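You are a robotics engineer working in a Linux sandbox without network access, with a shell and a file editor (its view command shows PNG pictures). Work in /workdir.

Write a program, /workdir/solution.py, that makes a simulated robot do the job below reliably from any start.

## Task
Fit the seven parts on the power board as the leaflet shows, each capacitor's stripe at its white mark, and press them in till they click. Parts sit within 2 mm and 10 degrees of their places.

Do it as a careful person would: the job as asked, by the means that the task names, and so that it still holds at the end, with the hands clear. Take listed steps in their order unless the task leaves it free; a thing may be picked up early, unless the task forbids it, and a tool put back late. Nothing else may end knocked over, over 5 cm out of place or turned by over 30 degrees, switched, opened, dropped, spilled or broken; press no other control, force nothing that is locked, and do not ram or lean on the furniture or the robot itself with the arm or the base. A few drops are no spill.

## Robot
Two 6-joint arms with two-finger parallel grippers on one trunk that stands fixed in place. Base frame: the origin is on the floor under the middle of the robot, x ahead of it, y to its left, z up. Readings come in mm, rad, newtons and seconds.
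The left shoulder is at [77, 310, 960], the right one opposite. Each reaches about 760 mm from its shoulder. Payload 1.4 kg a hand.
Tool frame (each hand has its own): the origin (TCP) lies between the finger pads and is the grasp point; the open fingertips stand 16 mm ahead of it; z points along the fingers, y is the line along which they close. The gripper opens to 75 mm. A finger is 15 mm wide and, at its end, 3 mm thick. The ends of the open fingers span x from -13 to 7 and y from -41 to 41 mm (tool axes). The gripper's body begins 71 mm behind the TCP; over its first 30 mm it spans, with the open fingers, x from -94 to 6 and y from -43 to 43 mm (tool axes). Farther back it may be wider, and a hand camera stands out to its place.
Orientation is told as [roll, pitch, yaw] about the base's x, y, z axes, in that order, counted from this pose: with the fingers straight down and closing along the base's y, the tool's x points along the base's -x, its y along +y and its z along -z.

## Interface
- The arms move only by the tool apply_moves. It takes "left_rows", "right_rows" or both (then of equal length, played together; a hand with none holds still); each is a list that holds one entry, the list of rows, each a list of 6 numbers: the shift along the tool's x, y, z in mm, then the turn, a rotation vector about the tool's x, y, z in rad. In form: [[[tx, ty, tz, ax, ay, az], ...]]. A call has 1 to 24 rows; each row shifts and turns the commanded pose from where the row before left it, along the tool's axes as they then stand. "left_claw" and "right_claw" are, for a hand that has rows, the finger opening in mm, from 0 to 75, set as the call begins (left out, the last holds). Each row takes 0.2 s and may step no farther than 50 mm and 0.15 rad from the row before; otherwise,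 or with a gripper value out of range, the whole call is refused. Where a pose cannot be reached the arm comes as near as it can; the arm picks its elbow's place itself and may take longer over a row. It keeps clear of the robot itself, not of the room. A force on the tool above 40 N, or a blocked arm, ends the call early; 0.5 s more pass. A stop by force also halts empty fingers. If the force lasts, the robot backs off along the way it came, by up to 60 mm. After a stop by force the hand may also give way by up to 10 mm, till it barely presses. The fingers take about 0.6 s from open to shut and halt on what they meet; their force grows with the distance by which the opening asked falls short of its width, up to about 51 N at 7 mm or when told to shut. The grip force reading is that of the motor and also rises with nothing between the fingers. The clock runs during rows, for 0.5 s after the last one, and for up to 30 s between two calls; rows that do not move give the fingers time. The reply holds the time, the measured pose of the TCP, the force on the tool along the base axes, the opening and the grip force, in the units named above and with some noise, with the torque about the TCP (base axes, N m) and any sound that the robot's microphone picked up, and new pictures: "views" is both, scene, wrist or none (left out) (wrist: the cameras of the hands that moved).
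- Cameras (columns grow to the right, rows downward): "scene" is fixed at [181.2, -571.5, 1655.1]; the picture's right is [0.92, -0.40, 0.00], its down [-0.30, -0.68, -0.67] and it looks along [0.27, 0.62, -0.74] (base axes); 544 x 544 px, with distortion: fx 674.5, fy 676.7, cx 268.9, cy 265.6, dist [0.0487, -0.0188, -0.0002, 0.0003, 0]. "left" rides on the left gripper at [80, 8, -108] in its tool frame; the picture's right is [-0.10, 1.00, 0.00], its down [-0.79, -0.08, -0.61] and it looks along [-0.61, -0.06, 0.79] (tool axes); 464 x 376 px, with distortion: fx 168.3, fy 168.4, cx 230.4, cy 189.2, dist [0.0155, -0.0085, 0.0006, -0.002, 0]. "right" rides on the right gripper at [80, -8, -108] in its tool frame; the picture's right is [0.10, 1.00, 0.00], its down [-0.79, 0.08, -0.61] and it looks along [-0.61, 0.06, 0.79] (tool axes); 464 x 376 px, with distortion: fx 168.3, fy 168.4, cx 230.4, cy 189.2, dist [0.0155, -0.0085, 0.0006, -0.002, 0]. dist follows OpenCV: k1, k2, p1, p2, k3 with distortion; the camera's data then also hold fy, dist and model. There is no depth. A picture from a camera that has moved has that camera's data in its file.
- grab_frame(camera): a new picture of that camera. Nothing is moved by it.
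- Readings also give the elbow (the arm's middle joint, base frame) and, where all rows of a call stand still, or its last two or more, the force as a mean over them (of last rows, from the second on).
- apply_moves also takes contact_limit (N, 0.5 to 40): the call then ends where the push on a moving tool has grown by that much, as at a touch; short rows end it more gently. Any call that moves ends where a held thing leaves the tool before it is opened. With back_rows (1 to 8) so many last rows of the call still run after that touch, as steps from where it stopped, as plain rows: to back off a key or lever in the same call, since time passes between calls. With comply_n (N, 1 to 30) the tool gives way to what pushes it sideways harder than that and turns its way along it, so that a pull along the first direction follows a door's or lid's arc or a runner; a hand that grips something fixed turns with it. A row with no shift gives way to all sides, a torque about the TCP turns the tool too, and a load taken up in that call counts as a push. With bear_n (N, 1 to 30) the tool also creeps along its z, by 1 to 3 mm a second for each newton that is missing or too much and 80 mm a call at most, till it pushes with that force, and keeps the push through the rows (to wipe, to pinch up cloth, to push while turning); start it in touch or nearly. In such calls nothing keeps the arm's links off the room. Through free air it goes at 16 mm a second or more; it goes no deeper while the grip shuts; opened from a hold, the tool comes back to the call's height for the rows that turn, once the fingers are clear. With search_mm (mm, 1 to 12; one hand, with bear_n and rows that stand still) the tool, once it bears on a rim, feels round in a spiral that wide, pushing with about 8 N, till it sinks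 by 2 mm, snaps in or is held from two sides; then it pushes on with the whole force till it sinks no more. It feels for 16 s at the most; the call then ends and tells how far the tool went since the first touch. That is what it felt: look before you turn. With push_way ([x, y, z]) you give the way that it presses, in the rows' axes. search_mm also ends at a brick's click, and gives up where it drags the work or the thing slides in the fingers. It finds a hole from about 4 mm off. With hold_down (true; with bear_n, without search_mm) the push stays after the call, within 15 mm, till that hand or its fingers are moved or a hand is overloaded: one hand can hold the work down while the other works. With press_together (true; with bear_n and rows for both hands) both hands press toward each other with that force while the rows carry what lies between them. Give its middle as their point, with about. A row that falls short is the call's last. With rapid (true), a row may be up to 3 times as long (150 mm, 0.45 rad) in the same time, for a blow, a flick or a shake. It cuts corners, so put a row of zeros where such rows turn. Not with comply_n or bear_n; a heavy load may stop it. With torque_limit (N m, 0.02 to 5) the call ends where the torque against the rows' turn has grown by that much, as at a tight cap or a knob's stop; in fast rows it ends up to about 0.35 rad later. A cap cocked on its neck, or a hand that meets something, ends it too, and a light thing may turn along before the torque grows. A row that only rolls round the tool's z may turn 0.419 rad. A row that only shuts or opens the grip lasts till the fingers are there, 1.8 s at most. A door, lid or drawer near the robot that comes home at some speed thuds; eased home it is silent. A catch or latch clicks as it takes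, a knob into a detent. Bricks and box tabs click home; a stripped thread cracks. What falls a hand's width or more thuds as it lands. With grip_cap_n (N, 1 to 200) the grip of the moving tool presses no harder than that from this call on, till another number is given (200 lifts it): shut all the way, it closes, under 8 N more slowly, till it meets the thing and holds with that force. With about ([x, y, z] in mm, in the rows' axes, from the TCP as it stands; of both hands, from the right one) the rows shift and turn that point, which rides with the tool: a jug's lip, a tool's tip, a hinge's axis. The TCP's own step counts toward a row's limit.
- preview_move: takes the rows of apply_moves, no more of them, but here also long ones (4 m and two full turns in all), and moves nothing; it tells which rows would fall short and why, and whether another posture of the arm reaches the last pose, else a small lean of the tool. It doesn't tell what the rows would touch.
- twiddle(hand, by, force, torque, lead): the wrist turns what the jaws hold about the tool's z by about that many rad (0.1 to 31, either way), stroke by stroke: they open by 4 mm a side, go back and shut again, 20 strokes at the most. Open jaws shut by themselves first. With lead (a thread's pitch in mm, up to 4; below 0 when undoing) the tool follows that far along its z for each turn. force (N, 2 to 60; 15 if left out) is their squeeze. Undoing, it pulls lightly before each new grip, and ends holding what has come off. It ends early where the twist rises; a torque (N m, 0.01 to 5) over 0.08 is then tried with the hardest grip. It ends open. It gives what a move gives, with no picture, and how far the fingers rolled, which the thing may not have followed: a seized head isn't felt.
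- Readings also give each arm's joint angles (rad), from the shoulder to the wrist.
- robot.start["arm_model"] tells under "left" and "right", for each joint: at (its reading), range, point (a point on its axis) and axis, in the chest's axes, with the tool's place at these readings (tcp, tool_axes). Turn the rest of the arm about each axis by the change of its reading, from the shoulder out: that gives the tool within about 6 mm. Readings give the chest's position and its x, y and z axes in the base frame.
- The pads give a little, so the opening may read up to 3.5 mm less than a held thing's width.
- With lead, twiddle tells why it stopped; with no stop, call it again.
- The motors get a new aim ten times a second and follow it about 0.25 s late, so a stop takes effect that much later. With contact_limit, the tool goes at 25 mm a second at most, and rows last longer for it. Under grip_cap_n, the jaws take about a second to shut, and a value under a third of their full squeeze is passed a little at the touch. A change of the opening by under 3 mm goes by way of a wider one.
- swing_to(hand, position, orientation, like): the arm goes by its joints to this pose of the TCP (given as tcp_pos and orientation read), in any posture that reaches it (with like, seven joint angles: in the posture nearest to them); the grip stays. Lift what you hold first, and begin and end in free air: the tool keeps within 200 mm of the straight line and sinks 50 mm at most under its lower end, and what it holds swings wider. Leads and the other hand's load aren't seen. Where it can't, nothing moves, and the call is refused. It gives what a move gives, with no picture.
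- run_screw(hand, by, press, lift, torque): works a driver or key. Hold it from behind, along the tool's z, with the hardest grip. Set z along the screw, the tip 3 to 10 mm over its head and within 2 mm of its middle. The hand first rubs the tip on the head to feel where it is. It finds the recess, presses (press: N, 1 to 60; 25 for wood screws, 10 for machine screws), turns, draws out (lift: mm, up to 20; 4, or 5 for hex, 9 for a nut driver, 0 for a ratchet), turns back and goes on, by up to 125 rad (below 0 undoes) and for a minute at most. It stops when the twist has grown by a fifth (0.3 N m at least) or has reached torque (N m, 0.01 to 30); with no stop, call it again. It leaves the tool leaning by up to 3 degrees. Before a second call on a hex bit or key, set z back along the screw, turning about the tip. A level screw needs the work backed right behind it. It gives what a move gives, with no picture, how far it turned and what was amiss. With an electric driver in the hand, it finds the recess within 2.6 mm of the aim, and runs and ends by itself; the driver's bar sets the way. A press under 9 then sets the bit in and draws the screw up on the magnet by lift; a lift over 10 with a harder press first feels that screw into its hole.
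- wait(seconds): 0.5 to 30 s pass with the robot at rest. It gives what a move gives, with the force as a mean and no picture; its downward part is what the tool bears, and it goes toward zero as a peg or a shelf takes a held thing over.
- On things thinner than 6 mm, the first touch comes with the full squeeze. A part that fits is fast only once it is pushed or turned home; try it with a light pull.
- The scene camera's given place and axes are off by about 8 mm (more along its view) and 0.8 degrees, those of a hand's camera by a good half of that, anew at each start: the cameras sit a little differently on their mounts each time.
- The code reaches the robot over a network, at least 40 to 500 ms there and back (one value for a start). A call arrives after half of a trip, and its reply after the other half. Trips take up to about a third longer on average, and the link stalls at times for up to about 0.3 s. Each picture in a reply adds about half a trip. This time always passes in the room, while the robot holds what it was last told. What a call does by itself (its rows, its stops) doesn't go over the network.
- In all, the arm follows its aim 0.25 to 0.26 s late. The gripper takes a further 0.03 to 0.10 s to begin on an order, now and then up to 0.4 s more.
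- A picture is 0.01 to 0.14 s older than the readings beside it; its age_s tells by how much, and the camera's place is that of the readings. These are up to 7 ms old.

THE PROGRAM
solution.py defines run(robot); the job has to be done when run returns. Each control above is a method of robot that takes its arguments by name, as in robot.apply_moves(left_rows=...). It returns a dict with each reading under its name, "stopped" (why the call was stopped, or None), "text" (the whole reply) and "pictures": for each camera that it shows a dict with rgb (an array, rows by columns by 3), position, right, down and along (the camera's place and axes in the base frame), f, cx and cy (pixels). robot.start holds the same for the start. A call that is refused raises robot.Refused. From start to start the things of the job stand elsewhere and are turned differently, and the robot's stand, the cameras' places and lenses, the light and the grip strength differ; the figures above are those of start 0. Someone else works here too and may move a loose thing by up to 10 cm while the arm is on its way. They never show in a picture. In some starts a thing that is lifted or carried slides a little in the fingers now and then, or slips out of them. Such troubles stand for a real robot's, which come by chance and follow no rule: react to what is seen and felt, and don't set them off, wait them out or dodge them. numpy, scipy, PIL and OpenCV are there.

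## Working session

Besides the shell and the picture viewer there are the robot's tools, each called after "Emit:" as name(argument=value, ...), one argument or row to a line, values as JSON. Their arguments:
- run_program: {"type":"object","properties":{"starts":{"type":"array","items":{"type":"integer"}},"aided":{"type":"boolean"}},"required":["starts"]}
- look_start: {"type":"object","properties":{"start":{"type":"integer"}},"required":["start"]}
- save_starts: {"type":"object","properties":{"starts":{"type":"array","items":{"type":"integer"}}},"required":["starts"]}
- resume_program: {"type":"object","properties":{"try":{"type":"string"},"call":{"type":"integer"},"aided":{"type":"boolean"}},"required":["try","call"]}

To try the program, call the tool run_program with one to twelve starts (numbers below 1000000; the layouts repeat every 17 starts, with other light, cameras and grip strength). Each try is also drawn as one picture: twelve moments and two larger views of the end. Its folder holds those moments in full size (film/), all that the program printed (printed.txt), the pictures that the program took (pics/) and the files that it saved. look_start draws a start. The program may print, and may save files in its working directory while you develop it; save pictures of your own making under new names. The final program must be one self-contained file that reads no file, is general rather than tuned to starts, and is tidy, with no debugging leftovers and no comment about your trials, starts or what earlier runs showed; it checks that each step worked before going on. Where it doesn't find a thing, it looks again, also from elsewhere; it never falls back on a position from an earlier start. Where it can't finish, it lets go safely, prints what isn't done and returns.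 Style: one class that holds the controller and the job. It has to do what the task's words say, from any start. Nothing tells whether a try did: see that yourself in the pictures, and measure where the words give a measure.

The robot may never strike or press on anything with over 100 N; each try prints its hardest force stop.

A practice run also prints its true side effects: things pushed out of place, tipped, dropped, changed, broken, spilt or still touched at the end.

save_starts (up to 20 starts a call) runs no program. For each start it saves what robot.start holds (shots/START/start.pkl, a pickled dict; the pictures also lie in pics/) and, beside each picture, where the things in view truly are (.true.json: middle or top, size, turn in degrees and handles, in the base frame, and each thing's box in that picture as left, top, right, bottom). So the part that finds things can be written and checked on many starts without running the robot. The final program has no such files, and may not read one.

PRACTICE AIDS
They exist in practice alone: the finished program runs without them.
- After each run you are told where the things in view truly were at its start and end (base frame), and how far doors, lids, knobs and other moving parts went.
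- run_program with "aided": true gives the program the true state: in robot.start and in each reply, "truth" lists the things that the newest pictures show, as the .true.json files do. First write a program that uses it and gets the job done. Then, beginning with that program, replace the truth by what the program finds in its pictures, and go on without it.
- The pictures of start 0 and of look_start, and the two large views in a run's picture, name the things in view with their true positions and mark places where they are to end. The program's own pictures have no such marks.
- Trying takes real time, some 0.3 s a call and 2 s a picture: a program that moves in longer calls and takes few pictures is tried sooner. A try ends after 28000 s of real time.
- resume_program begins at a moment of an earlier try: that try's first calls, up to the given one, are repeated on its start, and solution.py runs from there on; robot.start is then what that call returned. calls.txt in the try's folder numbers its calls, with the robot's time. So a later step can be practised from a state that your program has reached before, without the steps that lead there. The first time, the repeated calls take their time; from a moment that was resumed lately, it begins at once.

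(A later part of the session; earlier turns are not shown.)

```bash
cd /workdir; cat src/40_fit* src/45_map*
```

```text
# ---------------------------------------------------------------- drawing a part and fitting it to pictures

NOISE = np.array([0.06, 0.035, 0.025], np.float32)
PICTURE_BLUR = 0.85
EVIDENCE = 0.15
SCAN_STEP = 1.4
SURE = 250.0


def ray_ways(rays, camera):
    r = camera[..., None, None, :3, :3].astype(np.float32)
    return [rays[..., 0] * r[..., k, 0] + rays[..., 1] * r[..., k, 1] + r[..., k, 2] for k in range(3)]


def cast(solids, rays, camera):
    """Depth and face number where each ray meets the solids; camera, or a stack of them, is given in their frame."""
    way = ray_ways(rays, camera)
    per = [1 / np.where(abs(w) < 1e-6, np.float32(1e-6), w) for w in way]
    span = [abs(p) for p in per]
    depth, label = np.full(way[0].shape, np.inf, np.float32), np.full(way[0].shape, -1, np.int16)
    for number, solid in enumerate(solids):
        offset = np.moveaxis(np.float32(solid.middle - camera[..., None, None, :3, 3]), -1, 0)
        half = solid.half.tolist()
        axes = range(3) if solid.axis is None else [solid.axis]
        enter = [offset[k] * per[k] - half[k] * span[k] for k in axes]
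        leave = [near + 2 * half[k] * span[k] for near, k in zip(enter, axes)]
        if solid.axis is not None:
            i, j = (k for k in range(3) if k != solid.axis)
            square = way[i] * way[i] + way[j] * way[j] + 1e-9
            aside = way[i] * offset[j] - way[j] * offset[i]
            inside = half[i] ** 2 * square - aside * aside
            middle, chord = (way[i] * offset[i] + way[j] * offset[j]) / square, np.sqrt(abs(inside)) / square
            chord = np.copysign(chord, inside)
            enter.append(middle - chord)
            leave.append(middle + chord)
        near = functools.reduce(np.maximum, enter)
        hit = (near < functools.reduce(np.minimum, leave)) & (near < depth) & (near > 0)
        face = (near == enter[1])[hit].astype(np.int16)
        if solid.axis is None:
            face[(near == enter[2])[hit]] = 2
        elif half[i] > 4:
            face += face * (3 * np.clip(aside[hit] / np.sqrt(square[hit]) / half[i] + 1, 0, 1.99)).astype(np.int16)
            if solid.stripe:
                x, y, z = ((near * way[k] - offset[k])[hit] for k in range(3))
                striped = (y * math.tan(solid.stripe) < -abs(x)) & (z > 0.01 - half[2])
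                face[striped] = STRIPE + (face[striped] > 0)
        depth[hit], label[hit] = near[hit], face + number * FACES
    return depth, label


def finger_depth(rays, camera, opening, grow):
    """Depth at which rays meet the fingers, grown by a margin; camera is given in the tool's frame."""
    way, depth = np.stack(ray_ways(rays, camera)), np.full(rays.shape[:2], np.inf, np.float32)
    for side, (thick, slope, front) in itertools.product((1, -1), ((4.9, 0.16, TIP_Z), (2.5, 0.42, -5))):
        planes = np.array([(1, 0, 0, FLAT_X), (0, 0, 1, front), (0, 0, -1, 100), (-0.72, 0, 0.69, 14.6),
                           (0, -side, 0, -opening / 2), (0, side, slope, opening / 2 + thick)])
        planes[:, 3] += grow * np.array([1, 1, 1, 1, 0.3, 1])
        rate = np.tensordot(planes[:, :3].astype(np.float32), way, 1)
        reach = np.float32(planes[:, 3] - planes[:, :3] @ camera[:3, 3])[:, None, None] / (rate + 1e-9)
        near, far = np.where(rate < 0, reach, 0).max(0), np.where(rate < 0, np.inf, reach).min(0)
        depth = np.where(near < far, np.minimum(depth, near), depth)
    return depth


def spread_over(image, known, sigma=1.5):
    """Fills in an image from its known pixels."""
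    total = weight = 0
    known = known.astype(np.float32)
    for scale, share in ((1, 1), (2.5, 1e-2), (8, 1e-4)):
        total = total + share * blur(image * known[..., None], sigma * scale)
        weight = weight + share * blur(known, sigma * scale)
    return (total + 1e-9 * image) / (weight[..., None] + 1e-9)


def ray_grid(half, f, factor=1):
    steps = ((np.arange((2 * half + 1) * factor) + 0.5) / factor - 0.5 - half) / f
    return np.dstack(np.meshgrid(steps, steps)).astype(np.float32)


def make_shot(view, camera, centre, radius, step):
    """What a camera at the same place would show that looks straight at a ball, with pixels of at least step mm."""
    local = (centre - camera[:3, 3]) @ camera[:3, :3]
    turned = pose(turn_between(UP, local))
    grain = norm(local) / view.lens.f * max(local[2] / norm(local), 0.4) ** 1.5
    step = max(step, 0.9 * grain)
    half, f = math.ceil(radius / step) + 2, norm(local) / step
    rays = ray_grid(half, f)
    pixels = project(view.lens, inv(turned), np.dstack([rays, np.ones(rays.shape[:2])])).reshape(rays.shape)
    smooth = 0.5 * math.sqrt(max((step / grain) ** 2 - 1, 0.1))
    rgb = cv2.remap(blur(balanced(view), smooth), pixels.astype(np.float32), None, cv2.INTER_CUBIC)
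    return Record(view=view, camera=camera @ turned, turned=turned, f=f, half=half, step=step, rays=rays,
                  fine=ray_grid(half, f, 2), rgb=rgb, image=rgb @ OPPONENT.T, ground=None, weight=min(step / grain, 1.5),
                  blur=math.hypot(PICTURE_BLUR, smooth) * grain / step, slip=0.7, shifted=np.zeros(3),
                  cover=np.full(rays.shape[:2], np.inf, np.float32), usable=in_picture(view.lens, pixels, 1))


def ground_of(shot, known):
    """What a shot would show without the things in it, given the pixels that show bare ground."""
    filled = np.where(known[..., None], shot.image, spread_over(shot.image, known))
    return cv2.medianBlur(filled.astype(np.float32), 5)


def misfit(difference, spread=NOISE):
    return np.log1p(((difference / spread) ** 2).sum(-1) / 6)


def scan(kind, turns, shots, centre, offsets):
    """Rates a part in each of the turns with its middle at centre plus each of the offsets. More is better."""
    frames = np.array([pose(rotation, centre - rotation @ kind.middle) for rotation in turns])
    used, total = np.unique(kind.materials), 0
    for shot in shots:
        gains = []
        for colour, light, hue in (list(MATERIALS.values())[number] for number in used):
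            spread = np.hypot(NOISE, (light, hue, 0.6 * hue))
            gains.append(misfit(shot.image - shot.ground) - misfit(shot.image - OPPONENT @ colour, spread) - 0.15)
        gains = np.clip(gains, -1, 1).astype(np.float32) * (shot.usable & (shot.cover == np.inf))
        size = min(math.ceil(kind.radius / shot.step), shot.half)
        label = cast(kind.solids, ray_grid(size, shot.f), inv(frames) @ shot.camera)[1]
        drawn = np.where(label < 0, -1, kind.materials[label])[:, None] == used[:, None, None]
        local = (centre + offsets - shot.camera[:3, 3]) @ shot.camera[:3, :3]
        moves = np.rint(local[..., :2] / local[..., 2:] * shot.f).astype(int)
        reach = abs(moves).max()
        rim = reach + size - shot.half
        gains = np.pad(gains, ((0, 0), (rim, rim), (rim, rim))) if rim >= 0 else gains[:, -rim:rim, -rim:rim]
        windows = np.lib.stride_tricks.sliding_window_view(gains, drawn.shape[1:]).reshape((2 * reach + 1) ** 2, -1)
        scores = drawn.reshape(len(frames), -1).astype(np.float32) @ windows.T
        cells = (moves[..., 1] + reach) * (2 * reach + 1) + moves[..., 0] + reach
        total = total + shot.step ** 2 * np.take_along_axis(scores, np.broadcast_to(cells, (len(frames), cells.shape[-1])), 1)
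    return total / len(shots)


def compare(kind, frame, shot, soften=0.0, slopes=True):
    """Draws a part into a shot with the colours that fit best. Gives the cost and its normal equations."""
    depth, label = cast(kind.solids, shot.fine, inv(frame) @ shot.camera)
    size = len(shot.rays)
    result = Record(cost=0.0, normal=np.zeros((6, 6)), pull=np.zeros(6), area=0, miss=1.0)
    present = np.bincount(label.ravel() + 1, minlength=1) > 0
    present[0] = True
    faces = np.flatnonzero(present[1:])
    if not len(faces):
        return result
    pixel = (np.arange(2 * size)[:, None] // 2 * size + np.arange(2 * size) // 2) * (len(faces) + 1)
    shares = np.bincount((pixel + np.cumsum(present)[label + 1] - 1).ravel(), minlength=size * size * (len(faces) + 1))
    shares = blur(shares.reshape(size, size, -1).astype(np.float32) / 4, math.hypot(shot.blur, soften))
    behind, shares = shares[..., :1], shares[..., 1:]
    depth = np.minimum(np.minimum(depth[::2, ::2], depth[1::2, 1::2]), np.minimum(depth[::2, 1::2], depth[1::2, ::2]))
    hidden = (shot.cover < depth) | (shot.cover < np.inf) & (behind[..., 0] > 0.1)
    usable = blur((shot.usable & ~hidden).astype(np.float32), 0.5 + soften) > 0.85
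    ground = shot.ground
    if ground is None:
        known = (behind[..., 0] > 0.98) & usable
        ground = np.where(known[..., None], shot.image, spread_over(shot.image, known))
    image, ground = (blur(a, soften) if soften else a for a in (shot.image, ground))
    near = usable & (behind[..., 0] < 0.99)
    if near.sum() < 10:
        return result
    share, wanted = shares[near], (image - behind * ground)[near]
    usual, stiff = kind.colours[faces], (6 + share.sum(0)[:, None] / 4) * (NOISE / kind.spreads[faces]) ** 2
    weight = np.ones(len(share), np.float32)
    for _ in range(2):
        gram, target = share.T @ (share * weight[:, None]), (share * weight[:, None]).T @ wanted
        systems = gram + stiff.T[:, :, None] * np.eye(len(faces))
        colours = np.linalg.solve(systems, (target + stiff * usual).T[..., None])[..., 0].T.astype(np.float32)
        miss = (wanted - share @ colours) / NOISE
        weight = 1 / (1 + (miss ** 2).sum(1) / 6)
    odd_colours = (stiff * ((colours - usual) / NOISE) ** 2).sum()
    result.cost = shot.weight * (6 * (-np.log(weight) - misfit((image - ground)[near])).sum() + odd_colours)
    result.area, result.miss = near.sum(), float(-np.log(weight).mean())
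    result.drawn = (shares @ colours + behind * ground, usable)  #DBG
    if slopes:
        gy, gx = ((a - b * ground)[near] * (shot.f / NOISE)
                  for a, b in zip(np.gradient(shares @ colours, axis=(0, 1)), np.gradient(1 - behind, axis=(0, 1))))
        solid = depth < np.inf
        z = (blur(np.where(solid, depth, 0), 1.0 + soften) / (blur(solid.astype(np.float32), 1.0 + soften) + 1e-12))[near]
        z = np.maximum(z, 20)[:, None]
        x, y = shot.rays[near].T[..., None]
        push = np.stack([gx / z, gy / z, -(gx * x + gy * y) / z], -1) @ shot.camera[:3, :3].T
        lever = carry(shot.camera, np.c_[x * z, y * z, z]) - carry(frame, kind.middle)
        slope = -np.concatenate([push, np.cross(lever[:, None], push)], -1)
        for k in range(3):
            weighted = slope[:, k] * weight[:, None]
            shared = share.T @ weighted
            result.normal += shot.weight * (slope[:, k].T @ weighted - shared.T @ np.linalg.solve(systems[k], shared))
            result.pull += shot.weight * weighted.T @ miss[:, k]
    return result


def nudged(kind, frame, step):
    """A part's pose after a small shift and a turn about its middle, both along the world's axes."""
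    middle = carry(frame, kind.middle)
    return pose(None, middle + step[:3]) @ pose(turn(step[3:])) @ pose(None, -middle) @ frame


def apart(kind, frame, other):
    """The step that takes a part from the pose other to the pose frame."""
    return np.r_[carry(frame, kind.middle) - carry(other, kind.middle), turn_of(frame[:3, :3] @ other[:3, :3].T)]


def trusting(*spreads):
    return np.diag(1 / np.square(spreads))


def refine(kind, frame, shots, prior, softens):
    """Fits a part's pose to shots, each of which may be off by its slip.

    prior tells, for a pose, the step by which it is off from what is expected and the information on that."""
    slips = np.array([shot.shifted for shot in shots])
    stiff = np.repeat([1 / shot.slip ** 2 for shot in shots], 3)
    for soften in softens:
        off, trust = prior(frame)
        normal, pull = np.diag(np.r_[[0.03] * 3, [6.0] * 3, stiff]), np.r_[-trust @ off, -stiff * slips.ravel()]
        normal[:6, :6] += trust
        for number, shot in enumerate(shots):
            fit = compare(kind, pose(None, slips[number]) @ frame, shot, soften)
            spread = np.c_[np.eye(6), np.kron(np.eye(len(shots))[number], np.eye(6, 3))]
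            normal += EVIDENCE / (1 + soften ** 2) * spread.T @ fit.normal @ spread
            pull += EVIDENCE / (1 + soften ** 2) * spread.T @ fit.pull
        step = np.linalg.solve(normal, pull)
        step *= 1.25 / max(1, norm(step[:3]) / 3, norm(step[3:6]) / 0.25)
        frame, slips = nudged(kind, frame, step[:6]), slips + step[6:].reshape(-1, 3)
    fits = [compare(kind, pose(None, slip) @ frame, shot, slopes=False) for slip, shot in zip(slips, shots)]
    (off, trust), area = prior(frame), sum(fit.area for fit in fits)
    return Record(kind=kind, pose=frame, slips=slips, spread=inv(normal)[:6, :6], area=area,
                  cost=EVIDENCE * sum(fit.cost for fit in fits) + off @ trust @ off + stiff @ slips.ravel() ** 2,
                  miss=sum(fit.miss * fit.area for fit in fits) / area if area else 9.0)


def resting(kind, frame):
    """The turn about a level axis by which a part is off from lying flat, and the heights it could lie at."""
    up = frame[2, :3]
    way = kind.rests[(kind.rests @ up).argmax()]
    if kind.round and abs(way[2]) < 0.5:
        way = unit(up * (1, 1, 0))
    above = ((kind.middle - kind.points) @ way).max()
    heights = [TABLE_Z + above, BLOCK_Z + above] + [BLOCK_Z + kind.middle[2]] * bool(way[2] > 0.99)
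    return turn_of(turn_between(UP, frame[:3, :3] @ way)), np.array(heights)


def lying_prior(kind, tilt, drop):
    """Expects a part to lie flat on the table or on a block, but gives way where it plainly doesn't."""
    def prior(frame):
        lean, heights = resting(kind, frame)
        gaps = carry(frame, kind.middle)[2] - heights
        off = np.r_[0, 0, gaps[abs(gaps).argmin()], lean]
        lean_spread, drop_spread = math.hypot(tilt, norm(lean) / 4), math.hypot(drop, off[2] / 3)
        return off, trusting(1e3, 1e3, drop_spread, lean_spread, lean_spread, 1e3)
    return prior


def holding_prior(kind, grip, slide, tilt, spin):
    """Expects a part near a pose in the hand; the fingers leave it free to slide and tilt between them."""
    spread = np.diag(np.square([slide, 0.6, slide, 0.012, tilt, 0.012]))
    spread[3:, 3:] += kind.round * spin ** 2 * np.outer(grip[:3, 2], grip[:3, 2])
    trust = inv(spread)
    return lambda frame: (apart(kind, frame, grip), trust)


def distinct(fits, count):
    """The best of the fits that differ from each other."""
    kept = []
    for fit in sorted(fits, key=lambda fit: fit.cost):
        if len(kept) < count and not any(alike(fit, other) for other in kept):
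            kept.append(fit)
    return kept


def alike(fit, other, angle=27 * DEG):
    if fit.kind is not other.kind:
        return False
    steps = [apart(fit.kind, fit.pose @ pose(rot_z(spin)), other.pose) for spin in (0, math.pi)[:1 + fit.kind.half_turn]]
    return any(norm(step[:3]) < 7 and norm(step[3:]) < angle for step in steps)


def weigh(part, fits):
    """Gives the best of the fits, and keeps all that come near it as the ways in which the part may be turned."""
    fits = distinct(fits, 6)
    best = fits[0]
    part.ways = [Record(turn=inv(best.pose) @ fit.pose, cost=fit.cost - best.cost)
                 for fit in fits if fit.kind is best.kind and fit.cost < best.cost + SURE]
    return best


def lined_up(kind, frame, shot, reach):
    """The shift across a shot's line of sight, by up to reach, at which a part fits it best."""
    steps = np.linspace(-reach, reach, 5)
    moves = [shot.camera[:3, :2] @ step for step in itertools.product(steps, steps) if norm(step) < 1.2 * reach]
    return min(moves, key=lambda move: (move @ move) / shot.slip ** 2
               + EVIDENCE * compare(kind, pose(None, move) @ frame, shot, 1.0, slopes=False).cost)


def lying_guesses(kind, shots, centre, reach, count):
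    """The likeliest ways in which a part of this kind lies near centre."""
    ways = list(kind.rests)
    if kind.round:
        ways = [UP, -UP] + [rot_z(spin * DEG) @ (1, 0, 0) for spin in range(0, 360, 60)]
    turns = np.array([rot_z(yaw * DEG) @ turn_between(way, UP) for way in ways for yaw in range(0, 360, 20)])
    steps = np.arange(-reach, reach + 0.1, SCAN_STEP)
    level = np.array([(x, y, 0) for x in steps for y in steps if math.hypot(x, y) <= reach])
    heights = np.repeat([resting(kind, pose(rotation))[1][[0, 1, -1]] for rotation in turns[::18]], 18, 0)
    heights[:, 2] = np.where(heights[:, 2] == heights[:, 1], heights[:, :2].mean(1), heights[:, 2])
    offsets = (level + (heights - centre[2])[..., None, None] * UP).reshape(len(turns), -1, 3)
    scores = scan(kind, turns, shots, centre, offsets)
    return distinct([Record(kind=kind, cost=-row.max(), pose=pose(rotation, centre + moves[row.argmax()] - rotation @ kind.middle))
                     for rotation, moves, row in zip(turns, offsets, scores) if row.max() > max(0.6 * scores.max(), 5)], count)


# ---------------------------------------------------------------- maps of the table

HOLDER, BLOCKS, UNSEEN = ("holder", "tabs"), ("left block", "right block"), "unseen parts"
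BACKDROPS = HOLDER + ("leaflet",)
# Where the hands never go: to the conveyor behind the table, the upright at its far right and the trays at its far left.
SURROUNDINGS = dict(conveyor=fixture(shift(1065, 0, 1000), (300, 1200, 700)),
                    upright=fixture(shift(1010, -730, 1000), (300, 410, 700)),
                    trays=fixture(shift(800, 860, TABLE_Z), (300, 400, 90)))
MAP_STEP = 2.0
MAP_X, MAP_Y = np.arange(170, 860, MAP_STEP), np.arange(-520, 520, MAP_STEP)


def ramp(values, low, high):
    return np.clip((values - low) / (high - low), 0, 1)


def white_of(rgb, usual):
    """The pixel values that white would have, judged by the pink of the blocks; usual if they aren't in view."""
    small = cv2.resize(rgb, None, fx=0.5, fy=0.5, interpolation=cv2.INTER_AREA)
    r, g, b = np.log(small + 4.0).transpose(2, 0, 1)
    pink = ((r + b) / 2 - g > 0.12) & (abs(r - b - 0.15) < 0.5) & (g > 4.1)
    pixels = small[cv2.erode(pink.astype(np.uint8), np.ones((3, 3))) > 0].astype(float)
    if len(pixels) < 40:
        return usual
    return np.median(pixels[pixels[:, 1] >= np.median(pixels[:, 1])], 0) / MATERIALS["pink"][0]


def hues(rgb):
    """Brightness, green over red and blue over green of each pixel of a balanced picture."""
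    r, g, b = np.log(np.maximum(rgb, 0) + 0.02).transpose(2, 0, 1)
    return rgb.mean(2), g - r, b - g


def teal_share(rgb):
    light, green, blue = hues(rgb)
    return (ramp(green, 0.1, 0.2) * ramp(blue, -0.2, -0.1) * ramp(blue - 0.15 * green, 0.34, 0.24)
            * ramp(light, 0.05, 0.1))


def pink_share(rgb):
    light, green, blue = hues(rgb)
    return ramp(green, -0.12, -0.2) * ramp(blue, -0.08, 0.0) * ramp(blue, 0.45, 0.35) * ramp(light, 0.12, 0.2)


def bare_share(rgb, at_block_side):
    """Tells bare table and blocks from parts, which mirror them in duller and darker colours."""
    light, green, blue = hues(rgb)
    table = ramp(green - np.interp(light, (0.2, 0.42), (0.48, 0.07)), -0.06, 0.06) * ramp(abs(blue - 0.14), 0.14, 0.08)
    top = ramp(abs(green + 0.34), 0.1, 0.06) * ramp(abs(blue - 0.13), 0.09, 0.06) * ramp(light, 0.2, 0.27)
    side = ramp(green, -0.09, -0.15) * ramp(abs(blue - 0.16), 0.13, 0.09) * ramp(light, 0.07, 0.11)
    return np.maximum(table, np.where(at_block_side, side, top))


def board_share(rgb):
    _, green, blue = hues(rgb)
    return ramp(green, 0.05, 0.15) * ramp(blue, -0.1, -0.2)


def paper_share(rgb):
    light, green, blue = hues(rgb)
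    return ramp(light, 0.36, 0.48) * ramp(abs(green), 0.2, 0.12) * ramp(abs(blue), 0.25, 0.15)


def mean_seen(maps):
    return (np.nansum(maps, 0) / np.maximum(np.isfinite(maps).sum(0), 1)).astype(np.float32)


def best_box(evidence, length, width, yaws, rims=(10, 10, 10)):
    """The rectangle of a map that holds the most evidence against that on its rims (front, back, ends).

    Gives its contrast and its pose, whose y runs along its length."""
    def mean_over(image, along, across, offset=0.0):
        size = round(along / MAP_STEP / 2) * 2 + 1, round(across / MAP_STEP / 2) * 2 + 1
        total = cv2.boxFilter(image, -1, size[::-1], normalize=False, borderType=cv2.BORDER_CONSTANT)
        return np.roll(total, -round(offset / MAP_STEP), 1), size[0] * size[1]

    front, back, ends = rims
    middle, best = np.array([len(MAP_X) - 1, len(MAP_Y) - 1]) / 2, (-1.0, None)
    for yaw in yaws:
        spin = rot_z(yaw)[:2, :2]
        warp = np.c_[spin, middle - spin @ (middle + (100, 0))]
        turned = cv2.warpAffine(evidence, warp, (len(MAP_X) + 200, len(MAP_Y)), flags=cv2.INTER_LINEAR | cv2.WARP_INVERSE_MAP)
        inner, cells = mean_over(turned, length, width)
        outer, more = mean_over(turned, length + 2 * ends, width + front + back, (back - front) / 2)
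        score = inner / cells - (outer - inner) / (more - cells)
        row, column = np.unravel_index(score.argmax(), score.shape)
        if score.max() > best[0]:
            x, y = warp @ (column, row, 1) * MAP_STEP + (MAP_X[0], MAP_Y[0])
            best = (score.max(), pose(rot_z(yaw), (x, y, TABLE_Z)))
    return best


def map_points(height=TABLE_Z):
    x, y = np.meshgrid(MAP_X, MAP_Y)
    return np.dstack([x, y, np.full(x.shape, height)])
```

```bash
cd /workdir; cat src/50_rig* src/60_plan*
```

```text
class Mishap(Exception):
    """A step that didn't work."""


class Moved(Mishap):
    """A part isn't where it was seen."""


class BoardFitter:
    """The arms' controller and the job."""

    def __init__(self, robot):
        self.robot = robot
        self.reply = robot.start
        self.lens = {name: make_lens(picture) for name, picture in robot.start["pictures"].items()}
        self.command = {hand: self.read_pose(hand) for hand in SIDE}
        self.mount = {hand: inv(self.command[hand]) @ camera_pose(robot.start["pictures"][hand]) for hand in SIDE}
        self.joints = {hand: self.read_joints(hand) for hand in SIDE}
        self.slack = {hand: np.zeros(6) for hand in SIDE}
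        self.unknowns = {hand: USUAL.copy() for hand in SIDE}
        self.claw = {hand: 75.0 for hand in SIDE}
        self.trail = {hand: [] for hand in SIDE}
        self.board = None
        self.sightings = []
        self.heard = []
        self.prepare_job()

    # ------------------------------------------------------------ readings

    def read_pose(self, hand):
        rotation = Rotation.from_euler("xyz", self.reply[hand + "_orientation"]).as_matrix()
        return pose(rotation @ DOWN, self.reply[hand + "_tcp_pos"])

    def read_joints(self, hand):
        q, side = np.delete(self.reply[hand + "_joint angles"], 2), SIDE[hand]
        q = np.array([-side * q[0], q[1], q[2], q[3], side * (q[4] - math.pi / 2), side * q[5]])
        finer = inverse(hand, self.read_pose(hand), -0.2)
        return finer if finer is not None and abs(finer - q).max() < 0.01 else q

    def force(self, hand):
        return np.array(self.reply[hand + "_ft_force"])

    def opening(self, hand):
        return self.reply[hand + "_grip_width"]

    def tool(self, hand):
        """Where the tool truly is."""
        return true_pose(hand, self.unknowns[hand], self.joints[hand], self.slack[hand])

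    def joints_for(self, hand, target, margin=0.02):
        """The motor angles that truly bring the tool to target; None if it is out of reach."""
        q = inverse(hand, inv(base_error(hand, self.unknowns[hand])) @ target, -0.1)
        if q is None:
            return None
        q = q - joint_error(hand, self.unknowns[hand], q, self.slack[hand])
        return q if leeway(q) >= margin else None

    def rough_joints(self, hand, targets):
        return solve(hand, inv(base_error(hand, self.unknowns[hand])) @ targets) - self.unknowns[hand][:6]

    def absorb(self, reply, ways=()):
        """Takes in a reply, and follows the play in the joints along the ways that they were told to go."""
        self.reply = reply
        self.heard += re.findall("snap|click|pop", " ".join(re.findall("heard.*", reply["text"].lower())))
        if "heard" in reply["text"]: self.log("~~", re.findall("heard.*", reply["text"]))  #DBG
        for hand in SIDE:
            motor, passed = self.joints[hand], []
            for q in dict(ways).get(hand, [])[:-1]:
                motor = np.clip(motor, q - DEAD_BAND, q + DEAD_BAND)
                passed.append(motor)
            for q in passed + [self.read_joints(hand)]:
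                self.slack[hand] = np.clip(self.slack[hand] + (q - self.joints[hand]) / PLAY, -1, 1)
                self.joints[hand] = q

    # ------------------------------------------------------------ motion

    def drive(self, ways, rest=1, claws=(), views=None, **options):
        """Sends the hands through lists of commanded joint angles. Tells whether they went all the way."""
        self.claw.update(claws)
        length = max(len(way) for way in ways.values()) + rest
        frames = {}
        for hand, way in ways.items():
            frames[hand] = [self.command[hand]]
            for q in way:
                frames[hand] += line(frames[hand][-1], forward(hand, q), 49.0, 0.149)
            length = max(length, len(frames[hand]) - 1 + rest)
        for way in frames.values():
            way += [way[-1]] * (length + 1 - len(way))
        for first in range(0, length, 24):
            order, told = dict(options), {}
            for hand, way in frames.items():
                part = way[first:first + 25]
                order[hand + "_rows"] = [[twist_of(inv(a) @ b).tolist() for a, b in zip(part, part[1:])]]
                order[hand + "_claw"] = float(self.claw[hand])
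                told[hand] = [q for q in (inverse(hand, frame, -0.2) for frame in part[1:]) if q is not None]
            if views and first + 24 >= length:
                order["views"] = views
            reply = self.robot.apply_moves(**order)
            self.absorb(reply, () if reply["stopped"] else told)
            for hand, way in frames.items():
                part = way[first:first + 25]
                self.command[hand] = self.stopped_at(hand, part) if reply["stopped"] else part[-1]
            short = "out of reach" in reply["text"]
            if short or reply["stopped"]: self.log("!! drive", extra(self))  #DBG
            if short:
                for hand in frames:
                    self.let_rest(hand)
            self.check_loads()
            if short or reply["stopped"]:
                return False
        return True

    def check_loads(self):
        for hand, held in self.held.items():
            if held and self.opening(hand) < held.width - 6:
                self.held[hand], held.part.last_seen = None, self.tool(hand)[:3, 3]
                raise Mishap(f"the {held.part.kind.name} slipped out of the {hand} hand")

    def let_rest(self, hand):
        """Makes the measured pose the commanded one, so that the arm stops pressing."""
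        self.command[hand] = self.read_pose(hand)
        try:
            self.absorb(self.robot.swing_to(hand=hand, position=self.reply[hand + "_tcp_pos"],
                                            orientation=self.reply[hand + "_orientation"],
                                            like=self.reply[hand + "_joint angles"]))
        except self.robot.Refused as refusal:
            print(f"The {hand} arm can't be eased: {refusal}")

    def stopped_at(self, hand, frames):
        """The commanded pose after a stop: on the way of the rows, as far along as the tool got."""
        if "is now the measured one" in self.reply["text"]:
            return self.read_pose(hand)
        way = frames[:1] + [step for a, b in zip(frames, frames[1:]) for step in line(a, b, 0.5, 0.005)]
        reached = inv(self.read_pose(hand))
        return min(way, key=lambda frame: norm(twist_of(reached @ frame) * (1, 1, 1, 50, 50, 50)))

    def against_friction(self, hand, way, lead=0.0):
        """Commands for a way of motor angles: each joint is led by as much as its friction holds it back."""
        commands, last = [], self.joints[hand]
        for q in way:
            commands.append(np.clip(q + DEAD_BAND * np.clip((q - last) / 0.002, -1, 1) + lead, LOWEST, HIGHEST))
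            last = q
        return commands

    def joints_near(self, hand, frame):
        """Motor angles for a tool pose, or for one a little nearer to the shoulder if it is too far."""
        inward = unit((ROOT[hand] - frame[:3, 3]) * (1, 1, 0))
        for back in range(0, 60, 2):
            q = self.joints_for(hand, pose(None, back * inward) @ frame, -0.1)
            if q is not None and q[2] > 0.45:
                return np.clip(q, LOWEST + 0.01, HIGHEST - 0.01)
        raise Mishap(f"the {hand} hand can't reach its aim")

    def straight(self, hand, target, step=9.0, **options):
        """Takes the tool straight to target, or as near to it as the arm reaches."""
        way = [self.joints_near(hand, frame) for frame in line(self.tool(hand), target, step, 0.1)]
        if not self.drive({hand: self.against_friction(hand, way)}, **options):
            raise Mishap(f"the {hand} hand was stopped")

    def lift(self, hand, **options):
        self.straight(hand, shift(z=HOVER) @ self.tool(hand), **options)

    def withdraw(self, hand, **options):
        self.straight(hand, self.tool(hand) @ shift(z=-STAND_OFF), **options)

    def approach(self, hand, target, back, lead=0.0, tries=3):
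        """Brings the tool to target from the place that lies by back from it. Gives the lead that this takes.

        The joints stick and slip alike each time, so a miss is made up for by backing off and coming again."""
        for _ in range(tries):
            start, end = (self.joints_near(hand, frame) for frame in (pose(None, back) @ target, target))
            way = joint_line(hand, self.joints[hand], start, 12.0, 0.1) + list(np.linspace(start, end, 4)[1:])
            if not self.drive({hand: self.against_friction(hand, way, lead)}):
                raise Mishap(f"the {hand} hand was stopped")
            miss = end - self.joints[hand]
            self.log("  approach", hand, deg6(twist_of(inv(target) @ self.tool(hand))), np.rint(miss * 1e3), self.force(hand))  #DBG
            lead = lead + np.clip(miss, -0.01, 0.01)
            if norm(self.tool(hand)[:3, 3] - target[:3, 3]) < 1.2:
                break
        return lead

    def pushing(self, hand, q, point, force):
        """The command with which the arm, standing at q, presses with this force at a point."""
        return q + jacobian(hand, q, point)[:3].T @ force / STIFFNESS

    def set_claw(self, hand, width, rest=3, **options):
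        self.drive({hand: []}, rest, {hand: width}, **options)

    # ------------------------------------------------------------ pictures and calibration

    def view(self, hand, picture):
        rgb = picture["rgb"]
        self.white[hand] = white_of(rgb, self.white[hand])
        return Record(hand=hand, rgb=rgb, lens=self.lens[hand], q=self.joints[hand], slack=self.slack[hand],
                      opening=self.opening(hand), on_board=None, white=self.white[hand],
                      other=inv(self.tool(hand)) @ self.tool(OTHER[hand]), other_opening=self.opening(OTHER[hand]))

    def look(self, hand):
        picture = self.reply.get("pictures", {}).pop(hand, None)
        if picture is None:
            picture = self.robot.grab_frame(camera=hand)["pictures"][hand]
        return self.view(hand, picture)

    def eye(self, hand):
        """The camera's true pose on the tool."""
        return self.mount[hand] @ twist(self.unknowns[hand][24:])

    def camera(self, view):
        """The camera's pose as the calibrated arm tells it."""
        return true_pose(view.hand, self.unknowns[view.hand], view.q, view.slack) @ self.eye(view.hand)

    def sight_board(self, view, search=0, hidden=None):
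        """Matches the board's print in a view and keeps the result for calibration."""
        red = view.rgb[:, :, 0].astype(np.float32) / 255
        dark = cv2.morphologyEx((view.rgb[:, :, 1] < 75).astype(np.uint8), cv2.MORPH_OPEN, np.ones((5, 5)))
        dark = cv2.dilate(dark, np.ones((7, 7))) > 0
        camera = inv(self.board) @ self.camera(view)
        if search:
            spans = np.arange(-(search // 15), search // 15 + 1)
            camera = search_print(view.lens, camera, red, search, spans * 3 * DEG, np.clip(spans[::2], -1, 1) * 10)
        found = align_print(view.lens, camera, red, dark if hidden is None else dark | hidden,
                            (4, 2, 1.2, 0.7) if search else (2.5, 1.2, 0.7))
        self.log("sight", view.hand, found and (found[2], twist_of(inv(self.camera(view)) @ self.board @ found[0])))  #DBG
        if found is None or found[2] < 0.6:
            return False
        view.on_board = found[0]
        self.sightings.append(Record(hand=view.hand, q=view.q, slack=view.slack, on_board=found[0], spread=found[1]))
        self.calibrate()
        return True

    def calibrate(self):
        """Fits both arms' unknowns and the board's place to all sightings of the board and the fingers."""
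        for _ in range(2):
            normal, pull = np.diag(np.r_[1e-4, 1e-4, 1.0, 1 / SPREAD ** 2, 1 / SPREAD ** 2]), np.zeros(63)
            slot = {"left": np.s_[3:33], "right": np.s_[33:]}
            for hand in SIDE:
                pull[slot[hand]] = (USUAL - self.unknowns[hand]) / SPREAD ** 2
            for seen in self.sightings:
                hand, camera = seen.hand, self.camera(seen)
                local = np.kron(np.eye(2), camera[:3, :3].T)

                def about(centre):
                    return local @ np.block([[np.eye(3), skew(centre - camera[:3, 3])], [np.zeros((3, 3)), np.eye(3)]])

                by_joint = local @ jacobian(hand, seen.q, camera[:3, 3])
                slopes = np.zeros((6, 63))
                slopes[:, :3] = -about(self.board[:3, 3])[:, (0, 1, 5)]
                slopes[:, slot[hand]] = np.c_[by_joint, by_joint * gravity_torque(hand, seen.q),
                                              by_joint * seen.slack, about(ROOT[hand]), np.eye(6)]
                noise = by_joint * (7e-4, 4e-4, 6e-4, 1e-3, 1e-3, 1e-3)
                weight = inv(seen.spread + noise @ noise.T + np.diag([0.02] * 3 + [1e-7] * 3))
                miss = twist_of(inv(camera) @ self.board @ seen.on_board)
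                if len(self.sightings) > 8:
                    weight /= max(1.0, miss @ weight @ miss / 30)
                normal += slopes.T @ weight @ slopes
                pull += slopes.T @ weight @ miss
            step = np.linalg.solve(normal, pull)
            self.board = pose(rot_z(step[2]) @ self.board[:3, :3], self.board[:3, 3] + (step[0], step[1], 0))
            for hand in SIDE:
                self.unknowns[hand] = self.unknowns[hand] + step[slot[hand]]

    # ------------------------------------------------------------ keeping clear

    def stance(self, hand, q=None, opening=None, load=None):
        """The room that an arm takes up, with the part that it holds (load: the part and its pose in the hand)."""
        q = self.joints[hand] if q is None else q
        opening = round(self.claw_width(hand) if opening is None else opening)
        tool = true_pose(hand, self.unknowns[hand], q, self.slack[hand])
        load = self.held[hand] if load is None else load
        balls, radii = arm_balls(hand, q)
        return Record(hand=hand, tool=tool, back=inv(tool), opening=opening, balls=balls, radii=radii,
                      points=carry(tool, hand_points(hand, opening)),
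                      load=carry(tool @ load.grip, load.part.kind.points) if load else np.zeros((0, 3)))

    def claw_width(self, hand):
        return self.opening(hand) if self.held[hand] else self.claw[hand]

    def fixed_gap(self, points):
        """Distance of points from the table and the fixtures."""
        return np.min([points[..., 2] - TABLE_Z] + [box_distance(points @ box.back[:3, :3].T + box.back[:3, 3], box.half)
                                                    for box in self.fixtures.values()], 0)

    def parts_near(self, places, skip=None):
        return [part for part in self.parts if part.pose is not None and part is not skip
                and norm(part.pose[:3, 3] - places, axis=-1).min() < 200]

    def hand_gaps(self, hand, tools, opening, skip=None, body_margin=0.0):
        """Distance of a hand, in each of a stack of poses, from all that lies and stands about."""
        body = carry(tools, body_points(hand, opening))
        gaps = [self.fixed_gap(carry(tools, finger_points(opening))), self.fixed_gap(body) - body_margin,
                body[..., 0] - TRUNK_X]
        for part in self.parts_near(tools[:, :3, 3], skip):
            local = carry(inv(tools) @ part.pose, part.kind.points)
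            gaps += [finger_distance(local, opening), body_distance(local, hand, opening) - body_margin]
        return np.hstack(gaps).min(1)

    def room_gap(self, stance):
        """Distance of an arm and its load from all that lies and stands about."""
        gaps = [self.hand_gaps(stance.hand, stance.tool[None], stance.opening), self.fixed_gap(stance.balls) - stance.radii]
        if len(stance.load):
            gaps += [self.fixed_gap(stance.load)] + [part_distance(part.kind, carry(inv(part.pose), stance.load))
                                                     for part in self.parts_near(stance.tool[:3, 3])]
        return np.hstack(gaps).min()

    @staticmethod
    def arms_gap(a, b, hands=True):
        """Distance between the two arms; that between their hands may be left out."""
        gap = (norm(a.balls[:, None] - b.balls, axis=2) - a.radii[:, None] - b.radii).min()
        for one, two in ((a, b), (b, a)):
            points = np.vstack([one.points, one.load]) if hands else one.points[:0]
            radii = np.r_[np.zeros(len(points)), one.radii]
            local = carry(two.back, np.vstack([points, one.balls]))
            near = norm(local - (-20, 0, -80), axis=1) < 260
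            if near.any():
                gap = min(gap, (hand_distance(local[near], two.hand, two.opening) - radii[near]).min())
        return gap

    def gap(self, hand, q, other=None):
        stance = self.stance(hand, q)
        return min(self.room_gap(stance), self.arms_gap(stance, other or self.stance(OTHER[hand])))

    def route(self, hand, goal):
        """A way of motor angles to goal that keeps clear of everything; None if none is found."""
        other, start = self.stance(OTHER[hand]), self.joints[hand]
        ends = [(forward(hand, q)[:3, 3], min(self.gap(hand, q, other), 25.0) - 3) for q in (start, goal)]

        def clear(a, b):
            for q in joint_line(hand, a, b, 20.0, 0.12):
                place = forward(hand, q)[:3, 3]
                if self.gap(hand, q, other) < min([22.0] + [gap + 0.15 * norm(place - end) for end, gap in ends]):
                    return False
            return True

        def eased(q, height, back):
            frame = forward(hand, q)
            return inverse(hand, shift(z=height) @ frame @ shift(z=-back), 0.03)

        def ways():
            yield []
            for height, back in ((40, 20), (0, 70), (100, 30)):
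                first, last = eased(start, height, back), eased(goal, height, back)
                for via in ([first], [last], [first, last], [first, self.rest_joints[hand], last]):
                    yield [q for q in via if q is not None]
            yield self.trail[hand]
            yield self.trail[hand] + [self.rest_joints[hand]]
            chance = np.random.default_rng(0)
            for _ in range(60):
                middle = start + (goal - start) * chance.uniform(0.2, 0.8) + chance.normal(0, 0.35, 6) - (0, 0.2, 0, 0, 0, 0)
                yield [np.clip(middle, LOWEST + 0.05, HIGHEST - 0.05)]

        for via in ways():
            stops = [start] + via + [goal]
            if all(clear(a, b) for a, b in zip(stops, stops[1:])):
                return [q for a, b in zip(stops, stops[1:]) for q in joint_line(hand, a, b, 36.0, 0.12)]
        return None

    def follow(self, hand, goal, way, rest, **options):
        start = self.joints[hand]
        if way is None or not self.drive({hand: self.against_friction(hand, way)}, rest, **options):
            self.shunned[hand].append(goal)
            raise Mishap(f"the {hand} arm has no clear way")
        self.trail[hand] = way[-2::-1] + [start]

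    def travel(self, hand, goal, rest=2, **options):
        """Takes an arm to the motor angles goal by a clear way; the other arm makes way if its hand is empty."""
        idle = not self.held[OTHER[hand]]
        crowded = idle and self.arms_gap(self.stance(hand, goal), self.stance(OTHER[hand])) < 70
        way = None if crowded else self.route(hand, goal)
        if way is None and idle:
            self.park(OTHER[hand])
            way = self.route(hand, goal)
        self.follow(hand, goal, way, rest, **options)

    def park(self, hand):
        goal = self.rest_joints[hand]
        if abs(self.joints[hand] - goal).max() > 0.1:
            self.follow(hand, goal, self.route(hand, goal), 0)

    # ------------------------------------------------------------ choosing where to look from

    def sight_gap(self, start, end, stances, reach):
        """How near hands come to the line of sight, from the camera to within reach of its end."""
        length = norm(end - start)
        points = start + unit(end - start) * np.arange(30, max(length - reach, 31), 4)[:, None]
        return min(hand_distance(carry(s.back, points), s.hand, s.opening).min() for s in stances)

    def joints_to_see(self, hand, aim, margin=0.06):
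        """Motor angles that bring the camera to the place of aim, with the tool along its axes."""
        return self.joints_for(hand, aim @ pose(None, -self.eye(hand)[:3, 3]), margin)

    def viewpoint(self, hand, target, cost, distances, elevations, reach=10.0, margin=15.0):
        """Motor angles for a free view of target. cost rates the camera's place; None if there is no view."""
        other, options = self.stance(OTHER[hand]), []
        turns = np.array(list(itertools.product((22, 34, 12), (0, -25, 25), (0, -45, 45, -90, 90))))
        penalties = abs(turns - (22, 0, 0)) @ (1 / 100, 1 / 150, 1 / 400)
        ahead = inv(aimed_camera(np.zeros(3), 0, 0, 0, 37.6, 0, 0))
        turns = np.array([ahead @ aimed_camera(np.zeros(3), 0, 0, 0, *angles) for angles in turns])
        for way in itertools.product(distances, elevations, range(-150, 151, 15)):
            aim = aimed_camera(target, *way, 37.6, 0, 0)
            rating = cost(aim[:3, 3])
            if rating is not None and self.sight_gap(aim[:3, 3], target, [other], reach) > 2:
                tools = aim @ turns @ pose(None, -self.eye(hand)[:3, 3])
                q = self.rough_joints(hand, tools)
                totals = rating + penalties + 0.08 * abs(q - self.joints[hand]).max(1)
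                usable = (leeway(q) > 0.05) & (tools[:, 2, 3] > TABLE_Z + TIP_Z + margin)
                options += zip(totals[usable], tools[usable])
        options.sort(key=lambda option: option[0])
        opening, shut_off = round(self.claw_width(hand)), list(self.shunned[hand])
        for first in range(0, len(options), 100):
            tools = np.array([tool for _, tool in options[first:first + 100]])
            fingers = carry(other.back @ tools, finger_points(opening)[::3])
            tools = tools[hand_distance(fingers, other.hand, other.opening).min(1) > margin]
            for tool in tools[self.hand_gaps(hand, tools, opening) > margin] if len(tools) else ():
                q = self.joints_for(hand, tool)
                stance = None if q is None else self.stance(hand, q)
                if (stance and self.arms_gap(stance, other) > margin and self.room_gap(stance) > margin
                        and self.sight_gap((tool @ self.eye(hand))[:3, 3], target, [stance], 0) > 6
                        and len(shut_off) < len(self.shunned[hand]) + 4 and all(abs(q - old).max() > 0.3 for old in shut_off)):
                    if self.route(hand, q):
                        return q
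                    shut_off.append(q)
        return None
```

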